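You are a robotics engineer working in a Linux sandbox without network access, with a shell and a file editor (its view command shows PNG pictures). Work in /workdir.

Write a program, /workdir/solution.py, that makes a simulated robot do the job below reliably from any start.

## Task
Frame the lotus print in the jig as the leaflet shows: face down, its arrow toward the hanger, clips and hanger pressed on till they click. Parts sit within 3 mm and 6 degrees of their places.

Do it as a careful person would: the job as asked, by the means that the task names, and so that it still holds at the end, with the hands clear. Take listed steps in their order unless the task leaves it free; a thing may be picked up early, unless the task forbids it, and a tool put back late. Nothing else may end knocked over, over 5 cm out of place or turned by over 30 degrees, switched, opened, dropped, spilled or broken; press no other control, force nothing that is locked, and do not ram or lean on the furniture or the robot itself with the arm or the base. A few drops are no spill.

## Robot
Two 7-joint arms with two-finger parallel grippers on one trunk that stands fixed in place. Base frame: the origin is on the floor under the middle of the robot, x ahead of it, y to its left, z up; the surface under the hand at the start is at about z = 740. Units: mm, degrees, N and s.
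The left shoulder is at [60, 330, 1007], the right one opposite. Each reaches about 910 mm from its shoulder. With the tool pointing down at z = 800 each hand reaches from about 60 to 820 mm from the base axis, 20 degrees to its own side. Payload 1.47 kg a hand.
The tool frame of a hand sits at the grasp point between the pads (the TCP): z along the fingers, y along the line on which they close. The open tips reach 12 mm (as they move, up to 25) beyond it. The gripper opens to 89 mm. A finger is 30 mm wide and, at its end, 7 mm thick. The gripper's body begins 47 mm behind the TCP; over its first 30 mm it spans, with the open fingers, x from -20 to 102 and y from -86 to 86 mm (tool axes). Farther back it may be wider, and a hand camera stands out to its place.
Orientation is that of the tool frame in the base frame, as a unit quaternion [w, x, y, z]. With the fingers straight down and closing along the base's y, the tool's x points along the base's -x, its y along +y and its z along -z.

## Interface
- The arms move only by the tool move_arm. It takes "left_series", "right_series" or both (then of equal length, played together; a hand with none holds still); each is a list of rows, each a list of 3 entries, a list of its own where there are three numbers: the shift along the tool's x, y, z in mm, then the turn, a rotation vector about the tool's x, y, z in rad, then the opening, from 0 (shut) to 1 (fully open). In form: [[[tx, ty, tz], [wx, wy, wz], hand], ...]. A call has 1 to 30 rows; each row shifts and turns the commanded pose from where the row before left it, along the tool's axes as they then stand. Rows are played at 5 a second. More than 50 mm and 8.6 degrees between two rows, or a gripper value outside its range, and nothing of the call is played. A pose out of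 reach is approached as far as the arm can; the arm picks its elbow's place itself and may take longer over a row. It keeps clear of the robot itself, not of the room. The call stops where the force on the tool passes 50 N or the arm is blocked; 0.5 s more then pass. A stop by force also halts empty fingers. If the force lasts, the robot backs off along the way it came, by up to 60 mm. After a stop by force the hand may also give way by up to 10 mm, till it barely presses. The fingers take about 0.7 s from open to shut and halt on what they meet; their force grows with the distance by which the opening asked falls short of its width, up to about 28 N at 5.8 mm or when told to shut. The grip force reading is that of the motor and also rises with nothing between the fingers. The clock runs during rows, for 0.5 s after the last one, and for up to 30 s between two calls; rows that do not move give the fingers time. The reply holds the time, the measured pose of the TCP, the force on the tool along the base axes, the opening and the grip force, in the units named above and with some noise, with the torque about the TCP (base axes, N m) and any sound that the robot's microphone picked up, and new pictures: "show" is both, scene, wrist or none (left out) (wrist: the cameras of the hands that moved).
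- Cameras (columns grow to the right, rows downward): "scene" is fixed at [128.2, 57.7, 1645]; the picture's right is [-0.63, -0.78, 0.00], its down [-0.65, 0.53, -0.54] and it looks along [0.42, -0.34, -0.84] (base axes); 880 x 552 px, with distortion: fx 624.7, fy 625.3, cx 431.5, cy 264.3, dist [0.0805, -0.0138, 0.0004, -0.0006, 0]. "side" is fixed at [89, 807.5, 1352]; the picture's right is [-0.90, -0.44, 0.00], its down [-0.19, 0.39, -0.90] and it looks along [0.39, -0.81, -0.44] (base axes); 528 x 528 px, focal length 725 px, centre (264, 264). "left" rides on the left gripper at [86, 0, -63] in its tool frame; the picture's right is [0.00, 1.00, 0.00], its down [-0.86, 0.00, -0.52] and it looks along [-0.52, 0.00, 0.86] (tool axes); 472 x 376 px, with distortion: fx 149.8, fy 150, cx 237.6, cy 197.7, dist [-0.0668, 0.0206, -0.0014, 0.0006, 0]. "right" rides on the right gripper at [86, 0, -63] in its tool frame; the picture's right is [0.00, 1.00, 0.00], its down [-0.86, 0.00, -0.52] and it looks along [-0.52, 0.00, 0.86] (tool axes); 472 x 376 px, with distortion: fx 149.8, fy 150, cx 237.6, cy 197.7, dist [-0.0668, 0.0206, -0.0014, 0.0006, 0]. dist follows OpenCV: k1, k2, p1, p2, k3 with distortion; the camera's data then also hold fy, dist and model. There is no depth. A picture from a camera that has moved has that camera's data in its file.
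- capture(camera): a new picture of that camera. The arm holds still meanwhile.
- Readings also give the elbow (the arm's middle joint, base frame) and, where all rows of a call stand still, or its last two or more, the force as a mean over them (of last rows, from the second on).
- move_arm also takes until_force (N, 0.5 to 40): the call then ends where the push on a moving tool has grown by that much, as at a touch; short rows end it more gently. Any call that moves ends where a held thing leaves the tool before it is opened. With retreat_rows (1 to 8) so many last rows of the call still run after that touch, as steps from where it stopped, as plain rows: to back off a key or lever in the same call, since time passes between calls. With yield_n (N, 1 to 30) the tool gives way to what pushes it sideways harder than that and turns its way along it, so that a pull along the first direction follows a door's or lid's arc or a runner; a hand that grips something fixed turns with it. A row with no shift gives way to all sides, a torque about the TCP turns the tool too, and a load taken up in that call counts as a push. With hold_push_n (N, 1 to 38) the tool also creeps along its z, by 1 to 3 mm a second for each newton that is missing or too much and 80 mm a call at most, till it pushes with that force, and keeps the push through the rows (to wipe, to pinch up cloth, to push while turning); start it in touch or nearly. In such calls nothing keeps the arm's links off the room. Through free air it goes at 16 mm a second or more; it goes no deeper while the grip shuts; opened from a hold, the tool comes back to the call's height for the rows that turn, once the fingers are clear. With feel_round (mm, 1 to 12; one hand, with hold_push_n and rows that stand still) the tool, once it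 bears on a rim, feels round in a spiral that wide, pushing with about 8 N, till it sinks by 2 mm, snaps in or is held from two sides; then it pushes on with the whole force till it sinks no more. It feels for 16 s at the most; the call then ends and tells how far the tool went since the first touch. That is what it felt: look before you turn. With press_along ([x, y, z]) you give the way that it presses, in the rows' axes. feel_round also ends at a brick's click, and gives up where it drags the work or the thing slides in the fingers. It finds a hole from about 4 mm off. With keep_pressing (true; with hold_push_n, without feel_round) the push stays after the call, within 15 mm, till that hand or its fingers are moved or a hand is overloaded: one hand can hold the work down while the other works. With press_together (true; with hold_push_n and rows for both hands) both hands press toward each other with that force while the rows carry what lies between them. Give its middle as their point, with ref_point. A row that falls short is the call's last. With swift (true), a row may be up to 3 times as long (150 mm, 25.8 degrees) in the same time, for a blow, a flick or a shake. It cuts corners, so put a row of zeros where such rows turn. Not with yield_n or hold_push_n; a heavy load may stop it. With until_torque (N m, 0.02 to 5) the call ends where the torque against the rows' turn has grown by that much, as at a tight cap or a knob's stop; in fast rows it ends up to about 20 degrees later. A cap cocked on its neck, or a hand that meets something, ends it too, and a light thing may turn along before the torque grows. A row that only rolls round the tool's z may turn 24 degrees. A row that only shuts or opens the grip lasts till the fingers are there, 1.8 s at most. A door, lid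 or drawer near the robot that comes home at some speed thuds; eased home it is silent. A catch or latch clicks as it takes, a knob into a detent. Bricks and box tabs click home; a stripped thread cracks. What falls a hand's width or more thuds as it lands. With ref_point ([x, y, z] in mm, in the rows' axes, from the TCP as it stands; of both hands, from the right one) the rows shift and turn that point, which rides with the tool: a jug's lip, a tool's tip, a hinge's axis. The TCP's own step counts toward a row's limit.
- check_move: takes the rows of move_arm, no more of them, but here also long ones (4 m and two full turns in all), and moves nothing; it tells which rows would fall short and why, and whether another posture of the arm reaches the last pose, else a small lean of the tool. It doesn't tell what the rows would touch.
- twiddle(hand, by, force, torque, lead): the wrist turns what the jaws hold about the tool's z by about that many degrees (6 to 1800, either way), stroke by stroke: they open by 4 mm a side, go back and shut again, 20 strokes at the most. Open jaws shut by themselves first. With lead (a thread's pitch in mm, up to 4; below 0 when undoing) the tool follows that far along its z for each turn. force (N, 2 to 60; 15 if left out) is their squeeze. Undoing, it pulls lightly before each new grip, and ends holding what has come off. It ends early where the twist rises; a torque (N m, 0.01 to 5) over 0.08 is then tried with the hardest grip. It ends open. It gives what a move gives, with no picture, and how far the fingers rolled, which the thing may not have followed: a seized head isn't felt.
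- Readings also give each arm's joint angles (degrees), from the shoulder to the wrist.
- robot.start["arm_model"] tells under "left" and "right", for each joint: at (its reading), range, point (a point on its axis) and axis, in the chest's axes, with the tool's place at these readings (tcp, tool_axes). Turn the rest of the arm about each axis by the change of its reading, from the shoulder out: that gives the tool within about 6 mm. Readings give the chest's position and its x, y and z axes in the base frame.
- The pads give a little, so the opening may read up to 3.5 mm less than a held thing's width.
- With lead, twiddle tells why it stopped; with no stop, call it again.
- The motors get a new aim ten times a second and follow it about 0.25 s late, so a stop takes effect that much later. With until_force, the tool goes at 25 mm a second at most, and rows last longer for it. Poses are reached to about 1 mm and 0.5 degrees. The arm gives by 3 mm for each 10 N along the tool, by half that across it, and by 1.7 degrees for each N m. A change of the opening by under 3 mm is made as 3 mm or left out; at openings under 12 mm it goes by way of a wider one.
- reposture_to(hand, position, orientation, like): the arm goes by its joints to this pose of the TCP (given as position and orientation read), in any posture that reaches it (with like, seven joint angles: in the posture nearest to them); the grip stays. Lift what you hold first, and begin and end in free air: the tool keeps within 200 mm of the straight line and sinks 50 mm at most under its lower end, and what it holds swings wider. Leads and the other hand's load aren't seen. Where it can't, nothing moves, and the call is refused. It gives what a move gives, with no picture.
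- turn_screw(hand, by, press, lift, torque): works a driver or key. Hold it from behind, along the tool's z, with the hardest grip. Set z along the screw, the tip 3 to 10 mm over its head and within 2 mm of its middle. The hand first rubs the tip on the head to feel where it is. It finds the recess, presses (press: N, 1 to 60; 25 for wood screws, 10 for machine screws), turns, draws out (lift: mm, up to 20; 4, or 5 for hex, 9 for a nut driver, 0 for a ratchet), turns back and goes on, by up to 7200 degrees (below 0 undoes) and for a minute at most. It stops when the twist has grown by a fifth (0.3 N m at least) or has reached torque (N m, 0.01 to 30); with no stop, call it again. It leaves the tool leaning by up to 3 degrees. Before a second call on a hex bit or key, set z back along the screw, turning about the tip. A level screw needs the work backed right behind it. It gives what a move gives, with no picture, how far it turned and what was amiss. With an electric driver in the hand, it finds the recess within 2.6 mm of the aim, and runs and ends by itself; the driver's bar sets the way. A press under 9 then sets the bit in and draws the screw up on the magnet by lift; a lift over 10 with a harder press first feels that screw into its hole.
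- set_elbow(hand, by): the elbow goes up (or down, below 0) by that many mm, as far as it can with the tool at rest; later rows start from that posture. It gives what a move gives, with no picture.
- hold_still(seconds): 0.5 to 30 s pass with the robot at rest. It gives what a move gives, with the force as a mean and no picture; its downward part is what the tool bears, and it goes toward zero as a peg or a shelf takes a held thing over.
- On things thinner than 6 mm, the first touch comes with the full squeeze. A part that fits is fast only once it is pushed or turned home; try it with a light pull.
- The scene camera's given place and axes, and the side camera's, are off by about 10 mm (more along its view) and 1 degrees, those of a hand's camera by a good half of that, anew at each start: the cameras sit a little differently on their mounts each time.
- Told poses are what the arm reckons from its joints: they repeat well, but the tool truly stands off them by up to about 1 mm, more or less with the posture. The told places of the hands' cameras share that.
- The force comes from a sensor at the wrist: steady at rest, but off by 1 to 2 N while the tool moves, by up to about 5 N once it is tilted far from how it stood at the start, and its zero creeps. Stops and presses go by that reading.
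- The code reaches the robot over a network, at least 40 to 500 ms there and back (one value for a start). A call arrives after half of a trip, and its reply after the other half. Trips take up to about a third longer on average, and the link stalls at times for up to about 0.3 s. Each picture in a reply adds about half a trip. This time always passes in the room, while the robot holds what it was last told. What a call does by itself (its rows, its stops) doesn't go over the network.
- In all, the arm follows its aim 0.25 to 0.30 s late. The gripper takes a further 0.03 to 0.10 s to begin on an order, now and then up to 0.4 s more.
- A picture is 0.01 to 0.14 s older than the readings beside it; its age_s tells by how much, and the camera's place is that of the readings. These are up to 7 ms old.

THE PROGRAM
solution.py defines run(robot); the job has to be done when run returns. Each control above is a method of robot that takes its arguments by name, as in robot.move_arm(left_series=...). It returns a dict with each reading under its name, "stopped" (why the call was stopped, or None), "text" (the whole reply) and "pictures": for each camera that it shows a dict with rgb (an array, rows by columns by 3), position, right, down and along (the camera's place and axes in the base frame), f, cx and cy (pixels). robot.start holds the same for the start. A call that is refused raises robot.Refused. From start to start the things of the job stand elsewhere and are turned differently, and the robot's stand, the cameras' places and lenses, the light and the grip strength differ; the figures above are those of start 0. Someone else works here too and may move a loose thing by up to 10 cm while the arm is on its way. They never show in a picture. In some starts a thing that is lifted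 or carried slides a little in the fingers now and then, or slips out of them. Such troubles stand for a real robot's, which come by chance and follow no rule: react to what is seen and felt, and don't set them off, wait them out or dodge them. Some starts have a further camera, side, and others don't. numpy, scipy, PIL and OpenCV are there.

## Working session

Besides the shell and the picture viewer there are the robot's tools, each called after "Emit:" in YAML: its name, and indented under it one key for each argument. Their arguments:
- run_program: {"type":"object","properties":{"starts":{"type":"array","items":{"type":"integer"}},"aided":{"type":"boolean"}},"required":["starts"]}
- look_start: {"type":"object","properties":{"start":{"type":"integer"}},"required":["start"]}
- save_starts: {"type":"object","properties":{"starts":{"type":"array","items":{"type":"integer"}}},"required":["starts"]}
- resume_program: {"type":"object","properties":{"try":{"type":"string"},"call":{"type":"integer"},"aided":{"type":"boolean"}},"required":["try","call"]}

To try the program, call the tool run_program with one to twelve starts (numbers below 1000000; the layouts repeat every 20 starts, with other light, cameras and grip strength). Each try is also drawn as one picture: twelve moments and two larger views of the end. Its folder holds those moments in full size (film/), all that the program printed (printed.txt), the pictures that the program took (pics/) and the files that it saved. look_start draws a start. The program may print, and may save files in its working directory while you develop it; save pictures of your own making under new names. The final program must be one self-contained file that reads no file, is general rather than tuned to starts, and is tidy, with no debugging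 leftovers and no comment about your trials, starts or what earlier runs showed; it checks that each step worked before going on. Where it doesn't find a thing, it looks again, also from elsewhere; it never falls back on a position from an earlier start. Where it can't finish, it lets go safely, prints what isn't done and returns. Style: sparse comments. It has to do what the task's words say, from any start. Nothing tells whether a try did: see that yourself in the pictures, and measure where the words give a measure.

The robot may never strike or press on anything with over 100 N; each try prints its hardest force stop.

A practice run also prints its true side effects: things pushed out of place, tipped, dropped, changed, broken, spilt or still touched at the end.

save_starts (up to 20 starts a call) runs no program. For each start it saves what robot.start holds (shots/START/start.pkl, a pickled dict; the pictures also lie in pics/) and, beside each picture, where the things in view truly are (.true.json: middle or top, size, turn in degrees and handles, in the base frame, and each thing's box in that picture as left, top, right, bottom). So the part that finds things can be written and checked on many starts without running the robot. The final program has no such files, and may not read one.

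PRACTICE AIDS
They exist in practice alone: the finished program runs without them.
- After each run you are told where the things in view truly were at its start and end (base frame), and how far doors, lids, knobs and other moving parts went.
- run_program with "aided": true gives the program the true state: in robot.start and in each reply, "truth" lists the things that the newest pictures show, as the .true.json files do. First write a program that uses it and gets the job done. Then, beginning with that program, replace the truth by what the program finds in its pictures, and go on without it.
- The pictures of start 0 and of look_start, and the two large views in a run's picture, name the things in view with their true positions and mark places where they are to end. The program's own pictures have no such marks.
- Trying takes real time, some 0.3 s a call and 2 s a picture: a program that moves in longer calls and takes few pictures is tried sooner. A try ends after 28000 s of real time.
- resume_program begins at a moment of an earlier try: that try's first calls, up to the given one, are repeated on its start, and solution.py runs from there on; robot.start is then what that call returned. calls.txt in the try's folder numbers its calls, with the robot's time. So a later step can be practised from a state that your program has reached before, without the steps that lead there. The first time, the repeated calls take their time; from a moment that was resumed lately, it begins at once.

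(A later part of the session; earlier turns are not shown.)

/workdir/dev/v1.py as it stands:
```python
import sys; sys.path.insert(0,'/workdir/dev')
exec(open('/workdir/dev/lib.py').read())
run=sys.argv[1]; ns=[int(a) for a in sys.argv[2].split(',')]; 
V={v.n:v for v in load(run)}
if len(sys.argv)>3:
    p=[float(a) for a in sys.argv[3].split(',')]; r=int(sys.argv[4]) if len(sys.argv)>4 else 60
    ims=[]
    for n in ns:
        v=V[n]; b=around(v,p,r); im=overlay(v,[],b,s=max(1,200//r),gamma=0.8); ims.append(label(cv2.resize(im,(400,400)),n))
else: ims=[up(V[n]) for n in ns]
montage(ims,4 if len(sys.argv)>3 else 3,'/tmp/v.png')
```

Emit:
run_program:
  starts: [80,87,91,92,93,94,95,96,97,98,99,102]

```text
start 80: the program ran to its end; ended at 819 s after 348 calls; force stops 0; side effects: none; picture: runs/026_start80/film.png
truly, at the start (base frame, mm): green framing jig middle [558.0, -240.0, 750.0], turned -90.0 degrees; long frame bar middle [594.0, 140.0, 756.0], turned -2.0 degrees; pinned short frame bar middle [592.0, 74.0, 756.0], turned -2.0 degrees; long frame bar middle [513.0, 6.0, 756.0], turned -1.0 degrees; plain short frame bar middle [589.0, -58.0, 754.0], turned -2.0 degrees; clear pane middle [618.0, -546.0, 812.0], turned 90.0 degrees; cream window mount middle [618.0, -427.0, 811.0], turned 90.0 degrees; lotus print middle [618.0, -606.0, 811.0], turned 90.0 degrees; brown backing board middle [618.0, -485.0, 811.0], turned 174.0 degrees; red dovetail key middle [510.0, -455.0, 754.0], turned 0.0 degrees; red dovetail key middle [516.0, -515.0, 754.0], turned 87.0 degrees; red dovetail key middle [591.0, -460.0, 754.0], turned -160.0 degrees; red dovetail key middle [478.0, -372.0, 749.0], turned -122.0 degrees; black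 frame clip middle [422.0, -515.0, 755.0], turned 30.0 degrees; black frame clip middle [390.0, -444.0, 747.0], turned -176.0 degrees; black frame clip middle [561.0, -576.0, 755.0], turned -78.0 degrees
truly, at the end (base frame, mm): green framing jig middle [558.0, -240.0, 750.0], turned -90.0 degrees; long frame bar middle [558.0, -164.0, 762.0], turned -180.0 degrees; pinned short frame bar middle [659.0, -239.0, 762.0], turned 90.0 degrees; long frame bar middle [557.0, -316.0, 762.0], turned 0.0 degrees; plain short frame bar middle [456.0, -240.0, 760.0], turned -90.0 degrees; clear pane middle [559.0, -240.0, 757.0], turned -90.0 degrees; cream window mount middle [556.0, -241.0, 760.0], turned -90.0 degrees; lotus print middle [559.0, -241.0, 762.0], turned -90.0 degrees; brown backing board middle [707.0, -485.0, 811.0], turned -179.0 degrees; red dovetail key middle [662.0, -318.0, 762.0], turned 47.0 degrees; red dovetail key middle [454.0, -162.0, 762.0], turned -137.0 degrees; red dovetail key middle [662.0, -160.0, 762.0], turned 136.0 degrees; red dovetail key middle [453.0, -319.0, 762.0], turned 135.0 degrees; black frame clip middle [422.0, -515.0, 755.0], turned 30.0 degrees; black frame clip middle [390.0, -444.0, 747.0], turned -176.0 degrees; black frame clip middle [561.0, -576.0, 755.0], turned -78.0 degrees
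pane the pane does not lie flat in the rebate
print the print does not lie flat in the rebate
print the print cannot be taken up again
print the print cannot be taken up again
print the print cannot be taken up again
print the print cannot be taken up again
print the print cannot be taken up again
print the print cannot be taken up again
Not done: the print is not in place; the backing is not in place; the near right clip is not in place; the near left clip is not in place; the far right clip is not in place; the far left clip is not in place; the hanger is not in place

start 87: the program ran to its end; ended at 1176 s after 539 calls; force stops 0; side effects: none; picture: runs/026_start87/film.png
truly, at the start (base frame, mm): green framing jig middle [508.0, -190.0, 750.0], turned -90.0 degrees; long frame bar middle [485.0, 188.0, 756.0], turned 8.0 degrees; pinned short frame bar middle [494.0, 123.0, 756.0], turned 8.0 degrees; long frame bar middle [503.0, 57.0, 756.0], turned 8.0 degrees; plain short frame bar middle [534.0, -1.0, 754.0], turned 2.0 degrees; clear pane middle [568.0, -497.0, 812.0], turned 90.0 degrees; cream window mount middle [568.0, -377.0, 811.0], turned 90.0 degrees; lotus print middle [568.0, -557.0, 811.0], turned 90.0 degrees; brown backing board middle [568.0, -435.0, 811.0], turned 178.0 degrees; red dovetail key middle [420.0, -418.0, 754.0], turned 126.0 degrees; red dovetail key middle [334.0, -362.0, 749.0], turned 148.0 degrees; red dovetail key middle [560.0, -405.0, 754.0], turned -79.0 degrees; red dovetail key middle [514.0, -405.0, 754.0], turned -135.0 degrees; black frame clip middle [428.0, -365.0, 755.0], turned -90.0 degrees; black frame clip middle [460.0, -317.0, 746.0], turned -36.0 degrees; black frame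 clip middle [502.0, -338.0, 755.0], turned -35.0 degrees
truly, at the end (base frame, mm): green framing jig middle [508.0, -190.0, 750.0], turned -90.0 degrees; long frame bar middle [508.0, -114.0, 762.0], turned -180.0 degrees; pinned short frame bar middle [610.0, -190.0, 762.0], turned 90.0 degrees; long frame bar middle [509.0, -267.0, 762.0], turned 0.0 degrees; plain short frame bar middle [406.0, -190.0, 760.0], turned -90.0 degrees; clear pane middle [510.0, -192.0, 757.0], turned -90.0 degrees; cream window mount middle [508.0, -192.0, 760.0], turned -90.0 degrees; lotus print middle [507.0, -192.0, 762.0], turned -90.0 degrees; brown backing board middle [509.0, -192.0, 765.0], turned -90.0 degrees; red dovetail key middle [404.0, -269.0, 762.0], turned -43.0 degrees; red dovetail key middle [404.0, -111.0, 762.0], turned -137.0 degrees; red dovetail key middle [613.0, -269.0, 762.0], turned -132.0 degrees; red dovetail key middle [613.0, -111.0, 762.0], turned 135.0 degrees; black frame clip middle [464.0, -123.0, 775.0], turned -179.0 degrees; black frame clip middle [554.0, -123.0, 775.0], turned -177.0 degrees; black frame clip middle [554.0, -257.0, 775.0], turned 2.0 degrees
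mount the mount does not lie flat in the rebate
near left clip the clip was missed by the fingers
The print is framed.

start 91: the program ran to its end; ended at 1341 s after 590 calls; force stops 0; side effects: none; picture: runs/026_start91/film.png
truly, at the start (base frame, mm): green framing jig middle [558.0, -190.0, 750.0], turned -90.0 degrees; long frame bar middle [575.0, 194.0, 756.0], turned 11.0 degrees; pinned short frame bar middle [588.0, 129.0, 756.0], turned 11.0 degrees; long frame bar middle [601.0, 65.0, 756.0], turned 11.0 degrees; plain short frame bar middle [579.0, -15.0, 754.0], turned -167.0 degrees; clear pane middle [618.0, -497.0, 812.0], turned 90.0 degrees; cream window mount middle [618.0, -377.0, 811.0], turned 90.0 degrees; lotus print middle [618.0, -557.0, 811.0], turned 90.0 degrees; brown backing board middle [618.0, -435.0, 811.0], turned 177.0 degrees; red dovetail key middle [384.0, -482.0, 749.0], turned -14.0 degrees; red dovetail key middle [400.0, -529.0, 754.0], turned -109.0 degrees; red dovetail key middle [498.0, -476.0, 754.0], turned -136.0 degrees; red dovetail key middle [495.0, -524.0, 754.0], turned -106.0 degrees; black frame clip middle [420.0, -437.0, 755.0], turned 157.0 degrees; black frame clip middle [626.0, -343.0, 755.0], turned -58.0 degrees; black frame clip middle [554.0, -342.0, 755.0], turned -32.0 degrees
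truly, at the end (base frame, mm): green framing jig middle [558.0, -190.0, 750.0], turned -90.0 degrees; long frame bar middle [557.0, -114.0, 762.0], turned -180.0 degrees; pinned short frame bar middle [659.0, -190.0, 762.0], turned 90.0 degrees; long frame bar middle [558.0, -266.0, 762.0], turned 0.0 degrees; plain short frame bar middle [456.0, -190.0, 760.0], turned -90.0 degrees; clear pane middle [559.0, -192.0, 757.0], turned -90.0 degrees; cream window mount middle [557.0, -191.0, 760.0], turned -90.0 degrees; lotus print middle [559.0, -191.0, 762.0], turned -90.0 degrees; brown backing board middle [557.0, -192.0, 765.0], turned -90.0 degrees; red dovetail key middle [661.0, -110.0, 762.0], turned 136.0 degrees; red dovetail key middle [454.0, -111.0, 762.0], turned -135.0 degrees; red dovetail key middle [453.0, -269.0, 762.0], turned 135.0 degrees; red dovetail key middle [662.0, -269.0, 762.0], turned -135.0 degrees; black frame clip middle [512.0, -124.0, 775.0], turned -180.0 degrees; black frame clip middle [603.0, -123.0, 775.0], turned -179.0 degrees; black frame clip middle [603.0, -257.0, 775.0], turned 0.0 degrees
near bar the plain short bar is not where it was
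far left key the key was missed by the fingers
mount the mount does not lie flat in the rebate
backing the backing slipped out of the fingers
backing the backing does not lie flat in the rebate
far right clip the clip slipped out of the fingers
The print is framed.

start 92: the program ran to its end; ended at 1558 s after 656 calls; force stops 0; side effects: none; picture: runs/026_start92/film.png
truly, at the start (base frame, mm): green framing jig middle [508.0, -240.0, 750.0], turned -90.0 degrees; long frame bar middle [518.0, 140.0, 756.0], turned -9.0 degrees; pinned short frame bar middle [507.0, 75.0, 756.0], turned -9.0 degrees; long frame bar middle [544.0, -13.0, 756.0], turned -8.0 degrees; plain short frame bar middle [493.0, -66.0, 754.0], turned 167.0 degrees; clear pane middle [551.0, -545.0, 812.0], turned 89.0 degrees; cream window mount middle [553.0, -425.0, 811.0], turned 89.0 degrees; lotus print middle [551.0, -605.0, 811.0], turned 89.0 degrees; brown backing board middle [552.0, -483.0, 811.0], turned 177.0 degrees; red dovetail key middle [534.0, -377.0, 746.0], turned -16.0 degrees; red dovetail key middle [443.0, -454.0, 754.0], turned -147.0 degrees; red dovetail key middle [503.0, -508.0, 754.0], turned -164.0 degrees; red dovetail key middle [377.0, -423.0, 754.0], turned 156.0 degrees; black frame clip middle [362.0, -505.0, 755.0], turned -152.0 degrees; black frame clip middle [402.0, -363.0, 746.0], turned 21.0 degrees; black frame clip middle [422.0, -532.0, 755.0], turned -57.0 degrees
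truly, at the end (base frame, mm): green framing jig middle [508.0, -240.0, 750.0], turned -90.0 degrees; long frame bar middle [507.0, -163.0, 762.0], turned -180.0 degrees; pinned short frame bar middle [609.0, -239.0, 762.0], turned 90.0 degrees; long frame bar middle [509.0, -316.0, 762.0], turned 0.0 degrees; plain short frame bar middle [406.0, -239.0, 760.0], turned -90.0 degrees; clear pane middle [507.0, -241.0, 757.0], turned -90.0 degrees; cream window mount middle [507.0, -241.0, 760.0], turned -90.0 degrees; lotus print middle [509.0, -238.0, 762.0], turned -90.0 degrees; brown backing board middle [507.0, -241.0, 765.0], turned -90.0 degrees; red dovetail key middle [404.0, -318.0, 762.0], turned -44.0 degrees; red dovetail key middle [403.0, -160.0, 762.0], turned 45.0 degrees; red dovetail key middle [611.0, -160.0, 762.0], turned -42.0 degrees; red dovetail key middle [613.0, -318.0, 762.0], turned -131.0 degrees; black frame clip middle [462.0, -173.0, 775.0], turned 180.0 degrees; black frame clip middle [552.0, -173.0, 775.0], turned -180.0 degrees; black frame clip middle [554.0, -306.0, 775.0], turned 2.0 degrees
far bar the pinned short bar does not go down into the jig
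far bar the pinned short bar does not go down into the jig
far bar the pinned short bar does not go down into the jig
pane the pane slipped out of the fingers
pane the pane slipped out of the fingers
mount the mount does not lie flat in the rebate
print the print does not lie flat in the rebate
near right clip the clip slipped out of the fingers
The print is framed.

start 93: the program ran to its end; ended at 1365 s after 561 calls; force stops 1, the hardest at 50 N; side effects: none; picture: runs/026_start93/film.png
truly, at the start (base frame, mm): green framing jig middle [458.0, -240.0, 750.0], turned -90.0 degrees; long frame bar middle [490.0, 132.0, 756.0], turned -5.0 degrees; pinned short frame bar middle [485.0, 66.0, 756.0], turned -5.0 degrees; long frame bar middle [479.0, 0.0, 756.0], turned -5.0 degrees; plain short frame bar middle [474.0, -66.0, 754.0], turned -5.0 degrees; clear pane middle [518.0, -547.0, 812.0], turned 90.0 degrees; cream window mount middle [518.0, -427.0, 811.0], turned 90.0 degrees; lotus print middle [518.0, -607.0, 811.0], turned 90.0 degrees; brown backing board middle [518.0, -485.0, 811.0], turned 172.0 degrees; red dovetail key middle [522.0, -449.0, 754.0], turned 7.0 degrees; red dovetail key middle [282.0, -586.0, 746.0], turned 97.0 degrees; red dovetail key middle [382.0, -496.0, 754.0], turned -21.0 degrees; red dovetail key middle [291.0, -478.0, 750.0], turned 141.0 degrees; black frame clip middle [392.0, -416.0, 755.0], turned 99.0 degrees; black frame clip middle [551.0, -360.0, 747.0], turned 77.0 degrees; black frame clip middle [288.0, -437.0, 747.0], turned 166.0 degrees
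truly, at the end (base frame, mm): green framing jig middle [458.0, -240.0, 750.0], turned -90.0 degrees; long frame bar middle [457.0, -163.0, 762.0], turned -180.0 degrees; pinned short frame bar middle [559.0, -240.0, 762.0], turned 90.0 degrees; long frame bar middle [459.0, -316.0, 762.0], turned 0.0 degrees; plain short frame bar middle [356.0, -239.0, 760.0], turned -90.0 degrees; clear pane middle [457.0, -242.0, 757.0], turned -90.0 degrees; cream window mount middle [459.0, -242.0, 760.0], turned -90.0 degrees; lotus print middle [457.0, -241.0, 762.0], turned -90.0 degrees; brown backing board middle [458.0, -241.0, 765.0], turned -90.0 degrees; red dovetail key middle [562.0, -161.0, 762.0], turned -45.0 degrees; red dovetail key middle [354.0, -319.0, 762.0], turned 135.0 degrees; red dovetail key middle [563.0, -319.0, 762.0], turned -131.0 degrees; red dovetail key middle [353.0, -160.0, 762.0], turned -134.0 degrees; black frame clip middle [504.0, -307.0, 775.0], turned 0.0 degrees; black frame clip middle [548.0, -362.0, 747.0], turned 64.0 degrees; black frame clip middle [412.0, -173.0, 775.0], turned -180.0 degrees
far left clip the clip was missed by the fingers
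far left clip no clip can be reached
far left clip the clip is not where it was
far left clip no clip can be reached
far left clip no clip can be reached
far left clip the clip is not where it was
far left clip no clip can be reached
Not done: the far left clip is not in place

start 94: the program ran to its end; ended at 1214 s after 526 calls; force stops 0; side effects: none; picture: runs/026_start94/film.png
truly, at the start (base frame, mm): green framing jig middle [558.0, -240.0, 750.0], turned -90.0 degrees; long frame bar middle [572.0, 142.0, 756.0], turned 4.0 degrees; pinned short frame bar middle [577.0, 77.0, 756.0], turned 4.0 degrees; long frame bar middle [514.0, 0.0, 756.0], turned -176.0 degrees; plain short frame bar middle [586.0, -55.0, 754.0], turned 4.0 degrees; clear pane middle [618.0, -546.0, 812.0], turned 90.0 degrees; cream window mount middle [618.0, -427.0, 811.0], turned 90.0 degrees; lotus print middle [618.0, -606.0, 811.0], turned 90.0 degrees; brown backing board middle [618.0, -485.0, 811.0], turned 173.0 degrees; red dovetail key middle [433.0, -427.0, 754.0], turned 3.0 degrees; red dovetail key middle [468.0, -401.0, 754.0], turned 4.0 degrees; red dovetail key middle [382.0, -512.0, 749.0], turned -4.0 degrees; red dovetail key middle [527.0, -577.0, 754.0], turned -135.0 degrees; black frame clip middle [420.0, -587.0, 755.0], turned -152.0 degrees; black frame clip middle [479.0, -462.0, 755.0], turned -90.0 degrees; black frame clip middle [437.0, -521.0, 755.0], turned -55.0 degrees
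truly, at the end (base frame, mm): green framing jig middle [558.0, -240.0, 750.0], turned -90.0 degrees; long frame bar middle [557.0, -163.0, 762.0], turned -180.0 degrees; pinned short frame bar middle [659.0, -239.0, 762.0], turned 90.0 degrees; long frame bar middle [559.0, -316.0, 762.0], turned 0.0 degrees; plain short frame bar middle [456.0, -239.0, 760.0], turned -90.0 degrees; clear pane middle [557.0, -241.0, 757.0], turned -90.0 degrees; cream window mount middle [557.0, -241.0, 760.0], turned -90.0 degrees; lotus print middle [559.0, -241.0, 762.0], turned -90.0 degrees; brown backing board middle [558.0, -241.0, 765.0], turned -90.0 degrees; red dovetail key middle [454.0, -319.0, 762.0], turned -44.0 degrees; red dovetail key middle [662.0, -318.0, 762.0], turned -131.0 degrees; red dovetail key middle [453.0, -161.0, 762.0], turned 46.0 degrees; red dovetail key middle [661.0, -160.0, 762.0], turned -43.0 degrees; black frame clip middle [512.0, -173.0, 775.0], turned -180.0 degrees; black frame clip middle [602.0, -173.0, 775.0], turned -180.0 degrees; black frame clip middle [514.0, -307.0, 775.0], turned 0.0 degrees
far left key the key slipped out of the fingers
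backing the backing does not lie flat in the rebate
hanger the hanger does not find its place
The print is framed.

start 95: the program ran to its end; ended at 1309 s after 555 calls; force stops 0; side effects: none; picture: runs/026_start95/film.png
truly, at the start (base frame, mm): green framing jig middle [508.0, -190.0, 750.0], turned -90.0 degrees; long frame bar middle [465.0, 187.0, 756.0], turned -2.0 degrees; pinned short frame bar middle [541.0, 119.0, 756.0], turned -2.0 degrees; long frame bar middle [539.0, 53.0, 756.0], turned -2.0 degrees; plain short frame bar middle [537.0, -13.0, 754.0], turned -2.0 degrees; clear pane middle [568.0, -497.0, 812.0], turned 90.0 degrees; cream window mount middle [568.0, -377.0, 811.0], turned 90.0 degrees; lotus print middle [568.0, -557.0, 811.0], turned 90.0 degrees; brown backing board middle [568.0, -435.0, 811.0], turned -179.0 degrees; red dovetail key middle [373.0, -348.0, 754.0], turned 46.0 degrees; red dovetail key middle [341.0, -403.0, 750.0], turned -36.0 degrees; red dovetail key middle [571.0, -403.0, 754.0], turned -95.0 degrees; red dovetail key middle [430.0, -467.0, 754.0], turned -149.0 degrees; black frame clip middle [562.0, -339.0, 755.0], turned 3.0 degrees; black frame clip middle [481.0, -337.0, 755.0], turned 64.0 degrees; black frame clip middle [438.0, -411.0, 755.0], turned 160.0 degrees
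truly, at the end (base frame, mm): green framing jig middle [508.0, -190.0, 750.0], turned -90.0 degrees; long frame bar middle [508.0, -114.0, 762.0], turned -180.0 degrees; pinned short frame bar middle [609.0, -189.0, 762.0], turned 90.0 degrees; long frame bar middle [507.0, -266.0, 762.0], turned 0.0 degrees; plain short frame bar middle [406.0, -190.0, 760.0], turned -90.0 degrees; clear pane middle [508.0, -189.0, 757.0], turned -90.0 degrees; cream window mount middle [509.0, -192.0, 760.0], turned -90.0 degrees; lotus print middle [507.0, -191.0, 762.0], turned -90.0 degrees; brown backing board middle [509.0, -191.0, 765.0], turned -90.0 degrees; red dovetail key middle [612.0, -268.0, 762.0], turned 46.0 degrees; red dovetail key middle [403.0, -269.0, 762.0], turned -46.0 degrees; red dovetail key middle [612.0, -110.0, 762.0], turned 135.0 degrees; red dovetail key middle [404.0, -111.0, 762.0], turned 42.0 degrees; black frame clip middle [552.0, -257.0, 775.0], turned 0.0 degrees; black frame clip middle [553.0, -123.0, 775.0], turned -180.0 degrees; black frame clip middle [463.0, -123.0, 775.0], turned -180.0 degrees
far bar the pinned short bar slipped out of the fingers
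pane the pane does not lie flat in the rebate
mount the mount does not lie flat in the rebate
The print is framed.

start 96: the program ran to its end; ended at 1154 s after 552 calls; force stops 0; side effects: none; picture: runs/026_start96/film.png
truly, at the start (base frame, mm): green framing jig middle [608.0, -240.0, 750.0], turned -90.0 degrees; long frame bar middle [607.0, 145.0, 756.0], turned -1.0 degrees; pinned short frame bar middle [605.0, 79.0, 756.0], turned -1.0 degrees; long frame bar middle [604.0, 13.0, 756.0], turned -1.0 degrees; plain short frame bar middle [603.0, -53.0, 754.0], turned -1.0 degrees; clear pane middle [668.0, -547.0, 812.0], turned 90.0 degrees; cream window mount middle [668.0, -427.0, 811.0], turned 90.0 degrees; lotus print middle [668.0, -607.0, 811.0], turned 90.0 degrees; brown backing board middle [668.0, -485.0, 811.0], turned 174.0 degrees; red dovetail key middle [602.0, -450.0, 754.0], turned 36.0 degrees; red dovetail key middle [434.0, -585.0, 749.0], turned -11.0 degrees; red dovetail key middle [474.0, -463.0, 754.0], turned 90.0 degrees; red dovetail key middle [608.0, -374.0, 746.0], turned -180.0 degrees; black frame clip middle [591.0, -573.0, 755.0], turned -104.0 degrees; black frame clip middle [420.0, -474.0, 746.0], turned 66.0 degrees; black frame clip middle [661.0, -373.0, 746.0], turned -4.0 degrees
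truly, at the end (base frame, mm): green framing jig middle [608.0, -240.0, 750.0], turned -90.0 degrees; long frame bar middle [607.0, -164.0, 762.0], turned -179.0 degrees; pinned short frame bar middle [709.0, -239.0, 762.0], turned 90.0 degrees; long frame bar middle [607.0, -316.0, 762.0], turned 0.0 degrees; plain short frame bar middle [506.0, -241.0, 760.0], turned -90.0 degrees; clear pane middle [608.0, -242.0, 757.0], turned -90.0 degrees; cream window mount middle [606.0, -242.0, 760.0], turned -90.0 degrees; lotus print middle [609.0, -241.0, 762.0], turned -90.0 degrees; brown backing board middle [608.0, -241.0, 765.0], turned -90.0 degrees; red dovetail key middle [711.0, -161.0, 762.0], turned -42.0 degrees; red dovetail key middle [503.0, -162.0, 762.0], turned 44.0 degrees; red dovetail key middle [712.0, -319.0, 762.0], turned 45.0 degrees; red dovetail key middle [503.0, -319.0, 762.0], turned -43.0 degrees; black frame clip middle [652.0, -307.0, 775.0], turned 0.0 degrees; black frame clip middle [562.0, -307.0, 775.0], turned 0.0 degrees; black frame clip middle [562.0, -174.0, 775.0], turned -178.0 degrees
near right key the key does not find its place
backing the backing does not lie flat in the rebate
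The print is framed.

start 97: the program ran to its end; ended at 687 s after 310 calls; force stops 0; side effects: none; picture: runs/026_start97/film.png
truly, at the start (base frame, mm): green framing jig middle [608.0, -190.0, 750.0], turned -90.0 degrees; long frame bar middle [622.0, 182.0, 756.0], turned 6.0 degrees; pinned short frame bar middle [626.0, 128.0, 756.0], turned 5.0 degrees; long frame bar middle [636.0, 51.0, 756.0], turned 6.0 degrees; plain short frame bar middle [605.0, -11.0, 754.0], turned 11.0 degrees; clear pane middle [673.0, -505.0, 812.0], turned 88.0 degrees; cream window mount middle [677.0, -385.0, 811.0], turned 88.0 degrees; lotus print middle [671.0, -565.0, 811.0], turned 88.0 degrees; brown backing board middle [675.0, -444.0, 811.0], turned 174.0 degrees; red dovetail key middle [553.0, -436.0, 754.0], turned 136.0 degrees; red dovetail key middle [533.0, -400.0, 754.0], turned -6.0 degrees; red dovetail key middle [590.0, -355.0, 754.0], turned 162.0 degrees; red dovetail key middle [600.0, -527.0, 754.0], turned 68.0 degrees; black frame clip middle [532.0, -526.0, 755.0], turned 142.0 degrees; black frame clip middle [630.0, -342.0, 755.0], turned 1.0 degrees; black frame clip middle [456.0, -542.0, 755.0], turned 88.0 degrees
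truly, at the end (base frame, mm): green framing jig middle [519.0, -199.0, 750.0], turned -90.0 degrees; long frame bar middle [520.0, -123.0, 762.0], turned 180.0 degrees; pinned short frame bar middle [621.0, -199.0, 762.0], turned 90.0 degrees; long frame bar middle [519.0, -275.0, 762.0], turned 0.0 degrees; plain short frame bar middle [417.0, -199.0, 760.0], turned -90.0 degrees; clear pane middle [521.0, -201.0, 757.0], turned -90.0 degrees; cream window mount middle [520.0, -201.0, 760.0], turned -90.0 degrees; lotus print middle [750.0, -568.0, 811.0], turned 88.0 degrees; brown backing board middle [763.0, -446.0, 811.0], turned 178.0 degrees; red dovetail key middle [414.0, -278.0, 762.0], turned -42.0 degrees; red dovetail key middle [415.0, -120.0, 762.0], turned -138.0 degrees; red dovetail key middle [623.0, -278.0, 762.0], turned -135.0 degrees; red dovetail key middle [624.0, -120.0, 762.0], turned -46.0 degrees; black frame clip middle [532.0, -526.0, 755.0], turned 142.0 degrees; black frame clip middle [630.0, -342.0, 755.0], turned 1.0 degrees; black frame clip middle [456.0, -542.0, 755.0], turned 88.0 degrees
print the arm does not get where it should
print the arm does not get where it should
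print the arm does not get where it should
print the arm does not get where it should
print the arm does not get where it should
print the arm does not get where it should
print the arm does not get where it should
Not done: the print is not in place; the backing is not in place; the near right clip is not in place; the near left clip is not in place; the far right clip is not in place; the far left clip is not in place; the hanger is not in place

start 98: the program ran to its end; ended at 224 s after 76 calls; force stops 0; side effects: none; picture: runs/026_start98/film.png
truly, at the start (base frame, mm): green framing jig middle [458.0, -240.0, 750.0], turned -90.0 degrees; long frame bar middle [437.0, 125.0, 756.0], turned -1.0 degrees; pinned short frame bar middle [436.0, 59.0, 756.0], turned -1.0 degrees; long frame bar middle [435.0, -7.0, 756.0], turned -1.0 degrees; plain short frame bar middle [434.0, -73.0, 754.0], turned -1.0 degrees; clear pane middle [518.0, -547.0, 812.0], turned 90.0 degrees; cream window mount middle [518.0, -427.0, 811.0], turned 90.0 degrees; lotus print middle [518.0, -607.0, 811.0], turned 90.0 degrees; brown backing board middle [518.0, -485.0, 811.0], turned 173.0 degrees; red dovetail key middle [391.0, -458.0, 754.0], turned 22.0 degrees; red dovetail key middle [290.0, -516.0, 750.0], turned -1.0 degrees; red dovetail key middle [373.0, -367.0, 746.0], turned -4.0 degrees; red dovetail key middle [533.0, -450.0, 754.0], turned 56.0 degrees; black frame clip middle [326.0, -517.0, 755.0], turned 2.0 degrees; black frame clip middle [289.0, -385.0, 747.0], turned -5.0 degrees; black frame clip middle [323.0, -446.0, 755.0], turned -80.0 degrees
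truly, at the end (base frame, mm): green framing jig middle [528.0, -232.0, 750.0], turned -90.0 degrees; long frame bar middle [528.0, -157.0, 762.0], turned -180.0 degrees; pinned short frame bar middle [436.0, 59.0, 756.0], turned -1.0 degrees; long frame bar middle [529.0, -308.0, 762.0], turned 0.0 degrees; plain short frame bar middle [428.0, -233.0, 760.0], turned -90.0 degrees; clear pane middle [518.0, -547.0, 812.0], turned 90.0 degrees; cream window mount middle [518.0, -427.0, 811.0], turned 90.0 degrees; lotus print middle [518.0, -607.0, 811.0], turned 90.0 degrees; brown backing board middle [518.0, -485.0, 811.0], turned 173.0 degrees; red dovetail key middle [391.0, -458.0, 754.0], turned 22.0 degrees; red dovetail key middle [290.0, -516.0, 750.0], turned -1.0 degrees; red dovetail key middle [373.0, -367.0, 746.0], turned -4.0 degrees; red dovetail key middle [533.0, -450.0, 754.0], turned 56.0 degrees; black frame clip middle [326.0, -517.0, 755.0], turned 2.0 degrees; black frame clip middle [289.0, -385.0, 747.0], turned -5.0 degrees; black frame clip middle [323.0, -446.0, 755.0], turned -80.0 degrees
far bar the pinned short bar lies where it cannot be gripped
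far bar the pinned short bar lies where it cannot be gripped
far bar the pinned short bar lies where it cannot be gripped
far bar the pinned short bar lies where it cannot be gripped
far bar the pinned short bar lies where it cannot be gripped
far bar the pinned short bar lies where it cannot be gripped
far bar the pinned short bar lies where it cannot be gripped
Not done: the far bar is not in place; the pane is not in place; the mount is not in place; the print is not in place; the backing is not in place; the near right key is not in place; the near left key is not in place; the far right key is not in place; the far left key is not in place; the near right clip is not in place; the near left clip is not in place; the far right clip is not in place; the far left clip is not in place; the hanger is not in place

start 99: the program ran to its end; ended at 1150 s after 553 calls; force stops 0; side effects: none; picture: runs/026_start99/film.png
truly, at the start (base frame, mm): green framing jig middle [508.0, -240.0, 750.0], turned -90.0 degrees; long frame bar middle [512.0, 143.0, 756.0], turned -8.0 degrees; pinned short frame bar middle [503.0, 78.0, 756.0], turned -8.0 degrees; long frame bar middle [494.0, 12.0, 756.0], turned -8.0 degrees; plain short frame bar middle [486.0, -53.0, 754.0], turned -8.0 degrees; clear pane middle [568.0, -550.0, 812.0], turned 92.0 degrees; cream window mount middle [563.0, -430.0, 811.0], turned 92.0 degrees; lotus print middle [570.0, -610.0, 811.0], turned 92.0 degrees; brown backing board middle [565.0, -488.0, 811.0], turned 170.0 degrees; red dovetail key middle [532.0, -385.0, 746.0], turned -76.0 degrees; red dovetail key middle [495.0, -384.0, 746.0], turned 180.0 degrees; red dovetail key middle [403.0, -447.0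, 754.0], turned -2.0 degrees; black frame clip middle [501.0, -456.0, 755.0], turned -103.0 degrees; black frame clip middle [335.0, -473.0, 747.0], turned 170.0 degrees; black frame clip middle [340.0, -432.0, 755.0], turned 72.0 degrees; black frame clip middle [375.0, -529.0, 755.0], turned 147.0 degrees
truly, at the end (base frame, mm): green framing jig middle [508.0, -240.0, 750.0], turned -90.0 degrees; long frame bar middle [507.0, -163.0, 762.0], turned -180.0 degrees; pinned short frame bar middle [609.0, -239.0, 762.0], turned 91.0 degrees; long frame bar middle [508.0, -316.0, 762.0], turned 0.0 degrees; plain short frame bar middle [406.0, -240.0, 760.0], turned -90.0 degrees; clear pane middle [506.0, -242.0, 757.0], turned -90.0 degrees; cream window mount middle [507.0, -242.0, 760.0], turned -90.0 degrees; lotus print middle [509.0, -241.0, 762.0], turned -90.0 degrees; brown backing board middle [508.0, -239.0, 765.0], turned -90.0 degrees; red dovetail key middle [612.0, -318.0, 762.0], turned -133.0 degrees; red dovetail key middle [403.0, -319.0, 762.0], turned 135.0 degrees; red dovetail key middle [611.0, -160.0, 762.0], turned 136.0 degrees; red dovetail key middle [403.0, -161.0, 762.0], turned -135.0 degrees; black frame clip middle [552.0, -173.0, 775.0], turned 180.0 degrees; black frame clip middle [462.0, -173.0, 775.0], turned -179.0 degrees; black frame clip middle [463.0, -307.0, 775.0], turned -2.0 degrees
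print the print does not lie flat in the rebate
backing the backing does not lie flat in the rebate
The print is framed.

start 102: the program ran to its end; ended at 1250 s after 534 calls; force stops 0; side effects: none; picture: runs/026_start102/film.png
truly, at the start (base frame, mm): green framing jig middle [608.0, -290.0, 750.0], turned -90.0 degrees; long frame bar middle [664.0, 96.0, 756.0], turned -9.0 degrees; pinned short frame bar middle [639.0, 31.0, 756.0], turned 172.0 degrees; long frame bar middle [643.0, -34.0, 756.0], turned -9.0 degrees; plain short frame bar middle [633.0, -99.0, 754.0], turned -9.0 degrees; clear pane middle [668.0, -597.0, 812.0], turned 90.0 degrees; cream window mount middle [668.0, -477.0, 811.0], turned 90.0 degrees; lotus print middle [668.0, -657.0, 811.0], turned 90.0 degrees; brown backing board middle [668.0, -535.0, 811.0], turned 176.0 degrees; red dovetail key middle [538.0, -612.0, 754.0], turned -108.0 degrees; red dovetail key middle [489.0, -607.0, 754.0], turned -28.0 degrees; red dovetail key middle [451.0, -516.0, 754.0], turned -161.0 degrees; red dovetail key middle [512.0, -472.0, 754.0], turned -91.0 degrees; black frame clip middle [552.0, -445.0, 755.0], turned 67.0 degrees; black frame clip middle [528.0, -512.0, 755.0], turned -90.0 degrees; black frame clip middle [441.0, -649.0, 747.0], turned -172.0 degrees
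truly, at the end (base frame, mm): green framing jig middle [608.0, -290.0, 750.0], turned -90.0 degrees; long frame bar middle [608.0, -213.0, 762.0], turned -180.0 degrees; pinned short frame bar middle [709.0, -290.0, 762.0], turned 91.0 degrees; long frame bar middle [609.0, -367.0, 762.0], turned 0.0 degrees; plain short frame bar middle [506.0, -289.0, 760.0], turned -90.0 degrees; clear pane middle [607.0, -289.0, 757.0], turned -90.0 degrees; cream window mount middle [608.0, -292.0, 760.0], turned -90.0 degrees; lotus print middle [607.0, -292.0, 762.0], turned -90.0 degrees; brown backing board middle [607.0, -291.0, 765.0], turned -90.0 degrees; red dovetail key middle [503.0, -211.0, 762.0], turned -136.0 degrees; red dovetail key middle [711.0, -211.0, 762.0], turned 131.0 degrees; red dovetail key middle [504.0, -369.0, 762.0], turned 135.0 degrees; red dovetail key middle [713.0, -369.0, 762.0], turned 50.0 degrees; black frame clip middle [654.0, -357.0, 775.0], turned 1.0 degrees; black frame clip middle [563.0, -223.0, 775.0], turned -178.0 degrees; black frame clip middle [653.0, -223.0, 775.0], turned -179.0 degrees
near left key the key is not where it was
pane the pane does not lie flat in the rebate
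pane the pane cannot be taken up again
print the print does not lie flat in the rebate
The print is framed.
```

```bash
cd /workdir; echo "--80"; grep -A400 "CKPT print" runs/026_start80/log.txt | grep -vE "^  |^Traceback|^$" | cut -c1-170 | head -40; echo "--97"; grep -A400 "CKPT print" runs/026_start97/log.txt | cut -c1-170 | head -24; echo "--98"; grep -A400 "CKPT far bar" runs/026_start98/log.txt | cut -c1-170 | head -14
```

```text
--80
[c284 p71] CKPT print 284
[c286 p72] rack [ 0.82  0.85 -0.  ] 0.89 188.0
[c287 p73] rack [ 0.14 -2.28  0.  ] 0.9 281.0
[c290 p73] take print 2.0 2.0 [-0.43 -0.18  0.03] [ 0.1  0.2 -0.2]
[c291 p73] slid print -103.3 -103.1 [-0.4  0.   0. ]
[c294 p74] jig [0.5  0.32 0.  ] 0.9 136.0
[c296 p74] sheet corner print [ 0.56  0.18 -0.35] [ 0.1 -0.2  0.5] [0.06, 0.07, 0.02]
[c298 p74] sheet wall True [-0.2  -1.    2.03] [ 1.2 -0.1  0.2] [0.07, 0.0, 0.05]
[c300 p74] sheet level True -0.24 [0.37 0.76 1.81] [ 0.1 -0.4  0.3] [0.09, 0.02, 0.01]
[c302 p74] sheet foot True [-0.78  8.75  1.21] [ 0.5 -0.1  0.5] [0.02, 0.01, 0.0]
[c304 p74] MISPLACED [ 8.75 -9.68  0.  ] -2.62
[c310 p75] jig [-0.52 -0.3   0.  ] 0.91 114.0
[c314 p75] sheet heights print [6.2  0.97] 0.68 True
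[c314 p75] Traceback (most recent call last):
<run_path>.Lost: the print does not lie flat in the rebate
[c318 p78] jig [0.74 0.08 0.  ] 0.96 117.0
[c318 p78] sheet fits print [0.93 0.93 0.93 0.93 0.93] ['(563.9 -240.9 766.1 y0.1 t2.3)', '(563.9 -241.0 766.1 y0.1 t2.3)', '(563.9 -241.0 766.1 y0.1 t2.4)']
[c318 p78] sheet found print (6.1 -1.6 14.1 y0.1 t2.3) (-54.0 300.7 19.5 y0.1 t90.4) 1
[c318 p78] fallen sheet [ 6.07 -1.58  5.13] None
[c321 p78] shoved (625.5 -266.2 790.4 y90.0 t175.0) -0.57 -0.27 [0.14 0.48 0.03] [0.2 0.  0.1]
[c326 p81] jig [-0.2  -0.12  0.  ] 0.94 121.0
[c326 p81] sheet fits print [0.92 0.92 0.92 0.92 0.92] ['(558.2 -240.6 763.8 y0.2 t1.0)', '(558.2 -240.6 763.8 y0.2 t1.0)', '(558.2 -240.6 763.8 y0.2 t0.9)']
[c326 p81] sheet found print (0.7 -1.1 11.8 y0.2 t1.0) (-59.5 301.0 17.2 y0.2 t90.4) 1
[c326 p81] fallen sheet [ 0.68 -1.14  2.83] None
[c326 p81] Traceback (most recent call last):
<run_path>.Lost: the print cannot be taken up again
[c330 p84] jig [ 0.21 -0.21  0.  ] 0.93 122.0
[c330 p84] sheet fits print [0.93 0.93 0.93 0.93 0.93] ['(558.4 -240.6 763.8 y0.0 t0.8)', '(558.4 -240.6 763.8 y0.0 t0.8)', '(558.3 -240.6 763.8 y0.0 t0.8)']
[c330 p84] sheet found print (0.6 -0.9 11.8 y-0.0 t0.8) (-59.5 301.0 17.0 y0.0 t90.1) 1
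[c330 p84] fallen sheet [ 0.59 -0.94  2.83] None
[c330 p84] Traceback (most recent call last):
<run_path>.Lost: the print cannot be taken up again
[c334 p87] jig [0.33 0.17 0.  ] 0.9 117.0
[c334 p87] sheet fits print [0.93 0.93 0.93 0.93 0.93] ['(558.4 -240.7 763.7 y0.1 t0.8)', '(558.4 -240.7 763.7 y0.1 t0.8)', '(558.4 -240.7 763.7 y0.0 t0.8)']
[c334 p87] sheet found print (0.3 -1.2 11.7 y0.0 t0.8) (-59.5 300.9 16.9 y0.0 t90.2) 1
[c334 p87] fallen sheet [ 0.29 -1.22  2.7 ] None
[c334 p87] Traceback (most recent call last):
<run_path>.Lost: the print cannot be taken up again
[c338 p90] jig [-0.21  0.01  0.  ] 0.97 120.0
[c338 p90] sheet fits print [0.93 0.93 0.93 0.93 0.93] ['(558.4 -240.8 763.7 y0.0 t0.9)', '(558.4 -240.8 763.7 y0.0 t0.9)', '(558.4 -240.8 763.7 y0.0 t0.9)']
--97
[c251 p66] CKPT print 251
[c253 p67] rack [ 0.18  0.61 -0.  ] 0.73 187.0
[c260 p69] Traceback (most recent call last):
  File "solution.py", line 2323, in attempt
    step(*arguments)
    ~~~~^^^^^^^^^^^^
  File "solution.py", line 2289, in lay_sheet
    self.pick_sheet(name)
    ~~~~~~~~~~~~~~~^^^^^^
  File "solution.py", line 2124, in pick_sheet
    sheet = self.draw_sheet(name, goal if goal > -FORWARD else -10, -22, 15)
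  File "solution.py", line 1819, in draw_sheet
    sheet = self.grip_sheet(name, along)
  File "solution.py", line 1810, in grip_sheet
    self.sight_rack([arm.travel(shift(z=45) @ sheet_pose(self.rack, name, self.standing[name]) @ G, self.relief(), 44, look=True)])
                     ~~~~~~~~~~^^^^^^^^^^^^^^^^^^^^^^^^^^^^^^^^^^^^^^^^^^^^^^^^^^^^^^^^^^^^^^^^^^^^^^^^^^^^^^^^^^^^^^^^^^^^^^^^^^
  File "solution.py", line 699, in travel
    raise Trouble("the arm does not get where it should")
<run_path>.Trouble: the arm does not get where it should

[c262 p70] rack [-0.45  0.21 -0.  ] 0.73 188.0
[c268 p72] Traceback (most recent call last):
  File "solution.py", line 2323, in attempt
    step(*arguments)
--98
[c56 p31] CKPT far bar 56
[c56 p31] free bar 0 []
[c56 p31] Traceback (most recent call last):
  File "solution.py", line 2323, in attempt
    step(*arguments)
    ~~~~^^^^^^^^^^^^
  File "solution.py", line 1790, in seat_bar
    bar = self.arm.held or self.pick_bar(kind, seat)
                           ~~~~~~~~~~~~~^^^^^^^^^^^^
  File "solution.py", line 1713, in pick_bar
    self.free_bar(bar, seat)
    ~~~~~~~~~~~~~^^^^^^^^^^^
  File "solution.py", line 1699, in free_bar
    raise Lost(bar, "lies where it cannot be gripped")
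```

```bash
cd /workdir && grep -E "^(25[3-9]|26[0-1]) |ERR (25[4-9]|260) " runs/026_start97/moves.txt | cut -c1-330; grep -E "slid|make room" runs/026_start97/log.txt | cut -c1-200; echo; grep -vE "^  |^Traceback|^$" runs/026_start98/log.txt | cut -c1-170 | head -48
```

```text
253 move_arm 10 {'show': 'wrist', 'swift': True} t 583.8 [689.4, -647.2, 890.4] w 88.8 0.0 F [0.4, 0.2, 1.0] M [-0.02, 0.07, -0.04] J [ -8  50 -36  65  35  65 -44] E [ 307 -394 1161]   5.5s
254 set_elbow 0 {'hand': 'right', 'by': 250} t 585.3 [688.8, -647.4, 889.7] w 88.8 0.0 F [0.4, -0.3, 0.9] M [0.04, 0.08, -0.03] J [-22  46 -10  66  13  60 -34] E [ 284 -431 1175]   1.4s
255 move_arm 2 {} t 586.4 [688.3, -647.5, 949.6] w 88.8 0.0 F [0.3, -0.1, 1.0] M [0.02, 0.09, -0.04] J [-23  44 -10  59  12  69 -33] E [ 279 -431 1182]   1.2s
   ERR 255 0 [-0.5 -0.1 -0.1] [-0.11 -0.11 -0.01]
256 move_arm 6 {'show': 'wrist', 'swift': True} t 587.7 [720.2, -581.9, 949.4] w 44.3 0.0 F [-0.1, -0.1, -0.1] M [0.02, 0.0, -0.04] J [-20  62  -8  25   8  91 -21] E [ 325 -431 1097]   2.3s
   ERR 256 2 [ -9.06 -17.7   18.21] [ 0.14  2.27 -0.42]
257 move_arm 8 {} t 588.7 [718.6, -582.2, 953.8] w 44.3 0.0 F [0.0, -0.1, 0.2] M [0.0, 0.02, -0.04] J [-20  62  -7  24   7  92 -21] E [ 325 -432 1097]   1.2s
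   ERR 257 1 [  -1.6   -0.3 -126.2] [-0.12  0.    0.11]
258 move_arm 18 {} t 593.1 [448.8, -280.3, 1081.5] w 44.3 0.3 F [0.0, -0.2, 0.2] M [0.02, 0.02, -0.03] J [ -4 -19  10 118   3  79   6] E [  14 -318 1301]   4.3s
   ERR 258 1 [-1.2 -0.3  1.5] [ 0.    0.11 -0.  ]
259 reposture_to 0 {'hand': 'right', 'position': [450, -280, 1080], 'orientation': [0, 1, 0, 0], 'like': [0, -15, 0, 115, 0, 80, 5]} t 594.1 [450.3, -279.7, 1079.0] w 44.3 0.1 F [0.2, -0.1, -0.1] M [0.02, 0.03, -0.03] J [  3 -16   4 115   1  82   6] E [  28 -328 1303]   1.1s
260 move_arm 9 {'show': 'wrist', 'swift': True} t 596.4 [720.4, -556.2, 948.8] w 44.3 0.1 F [0.0, -1.0, -0.6] M [0.14, -0.04, -0.04] J [-18  62  -6  25   6  93 -18] E [ 328 -421 1100]   3.9s
   ERR 260 2 [-8.86  8.   17.61] [0.11 0.33 0.15]
261 move_arm 4 {} t 597.4 [718.8, -555.8, 954.3] w 44.3 0.0 F [0.2, -0.4, 0.1] M [0.06, 0.04, -0.03] J [-18  60  -5  27   4  92 -18] E [ 326 -420 1107]   0.9s
[c147 p52] make room [-11.96 -56.09   6.06] 3.7 {'pane': np.float64(79.79999999999998), 'print': np.float64(79.79999999999998)} None
[c153 p53] slid pane 79.8 79.73 [-0.2 -0.2 -0.8]
[c161 p54] slid print 79.8 80.44 [ 0.  -0.1 -0.4]
[c186 p59] slid mount 88 87.63 [ 0.1 -0.3 -0.1]
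[c194 p60] slid backing 88 88.13 [ 0.  -0.1 -0.8]
[c202 p61] slid pane -104.17 -105.49 [ 0.  -0.6 -0.9]
[c231 p64] slid mount -10 -10.31 [ 0.3  0.  -0.1]

[c2 p1] rough jig (455.0 -240.0 748.4 y-1.0 t0.0) 0.88
[c7 p6] rough jig (455.0 -240.0 748.4 y1.0 t0.0) 0.91
[c7 p6] calibrate [ 0.09  0.62  1.67  0.29  0.01 -0.13  2.08 -0.78  0.36 -0.    0.01 -1.06] [1.   0.7  0.95 0.  ]
[c9 p6] floor (457.1 -240.7 752.4 y-0.1 t0.0) -0.62
[c13 p8] rack (457.1 -513.7 747.7 y0.0 t0.0) (456.6 -514.4 747.7 y-0.1 t0.0) 0.81
[c15 p10] bar 117.9 (433.3 -24.4 745.2 y-0.8 t0.1) [0.83 0.64 0.96 0.61]
[c15 p10] bar 92.5 (432.3 -90.8 745.2 y-1.0 t0.2) [0.96 0.72 0.79 0.73]
[c15 p10] bar 117.9 (435.4 107.8 744.9 y-0.8 t0.2) [0.89 0.45 0.96 0.49]
[c15 p10] bar 92.5 (434.4 41.3 745.8 y-0.9 t1.1) [0.96 0.73]
[c23 p18] rack [-0.24  0.03  0.01] 0.72 2760.0
[c23 p18] part key (289.0 -515.3 750.3 y179.9 t93.1) 1.14 0.12
[c23 p18] part key (371.1 -367.3 745.7 y176.5 t0.0) 1.15 0.76
[c23 p18] part key (389.2 -458.1 753.8 y23.2 t0.0) 1.07 0.95
[c23 p18] part key (531.5 -450.3 753.8 y55.7 t0.0) 1.05 0.44
[c23 p18] part hanger (527.6 -659.0 748.8 y121.9 t20.9) 0.8 -1.28
[c23 p18] part clip (389.5 -552.8 754.8 y-17.0 t0.0) 1.05 0.49
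[c23 p18] part clip (287.0 -393.3 746.7 y87.1 t0.0) 1.14 0.43
[c23 p18] part clip (324.6 -524.8 754.8 y92.5 t0.0) 1.04 -0.36
[c23 p18] part clip (313.5 -446.8 754.8 y9.8 t0.0) 0.99 0.65
[c23 p18] CKPT right bar 23
[c24 p19] bar again [0.15 0.14 0.09] [ 0.01  0.03 -0.13] 0.97
[c26 p19] take long bar 28.0 28.1 [-0.56 -0.22  0.4 ] [-0.7 -0.2  1.1]
[c27 p20] jig [-0.2  -0.07 -0.  ] 0.43 150.0
[c27 p20] jig [ 0.41 -0.4  -0.  ] 0.49 151.0
[c28 p21] jig [ 0.14 -0.73  0.  ] 0.43 129.0
[c28 p21] jig [ 0.34  7.65 -0.  ] 0.63 127.0
[c30 p22] jig [-0.08 -0.11 -0.  ] 0.48 150.0
[c30 p22] jig [-0.12 -0.11 -0.  ] 0.47 150.0
[c31 p23] jig [-0.01 -0.31  0.  ] 0.54 134.0
[c31 p23] jig [ 0.21 -0.41  0.  ] 0.53 134.0
[c31 p23] rough jig (527.5 -232.5 748.4 y-1.0 t0.0) 0.78
[c31 p23] jig [-0.22 -0.85  0.  ] 0.84 153.0
[c32 p24] jig [ 0.39  0.38 -0.  ] 0.7 151.0
[c32 p24] jig [ 0.39  0.4  -0.  ] 0.69 150.0
[c32 p24] in hand long bar [-0.28  0.07  0.1  -0.01 -0.03 -0.08] [0.91 0.92 0.89 0.69 0.93 0.87 0.71]
[c34 p24] bar down [-0.41  0.62  1.02] [ 0.3 -0.3 -0.1] [0.04, 0.0, 0.01]
[c37 p25] jig [0.09 0.32 0.  ] 0.81 185.0
[c37 p25] bar seated right bar [-0.13 -0.04  0.15] [-0.11  0.05 -0.23] 0.96 0.51 0.96 0.95
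[c37 p25] CKPT left bar 37
[c38 p26] bar again [ 1.44 -0.42  0.67] [ 0.39 -0.03 -0.13] 0.98
[c40 p26] take long bar 28.0 28.1 [ 0.11 -0.88  0.62] [0.5 0.2 0.9]
[c42 p27] jig [-0.25  0.25  0.  ] 0.87 116.0
[c42 p27] in hand long bar [-0.16 -0.09 -0.48 -0.03  0.02 -0.01] [0.9  0.9  0.8  0.68 0.91 0.86 0.7 ]
[c44 p27] bar down [-0.17  0.53  0.59] [ 0.5 -0.2  0.4] [0.06, 0.12, -0.01]
[c47 p28] jig [ 0.21 -0.41  0.  ] 0.67 168.0
[c47 p28] jig [-1.19 -0.41  0.  ] 0.72 167.0
[c47 p28] bar seated left bar [-0.82  0.9   0.04] [-0.16  0.    0.03] 0.92 1.0 0.92 0.95
[c47 p28] CKPT near bar 47
```

```bash
cd /workdir && ls runs/026_start98/film | tail -3; ls runs/026_start98/; python3 dev/v1.py 026_start98 23,25,31,32
```

```text
09_171s.png
10_211s.png
11_224s.png
calls.txt
ckpt
film
film.png
log.txt
moves.txt
pics
printed.txt
solution.py
views
```

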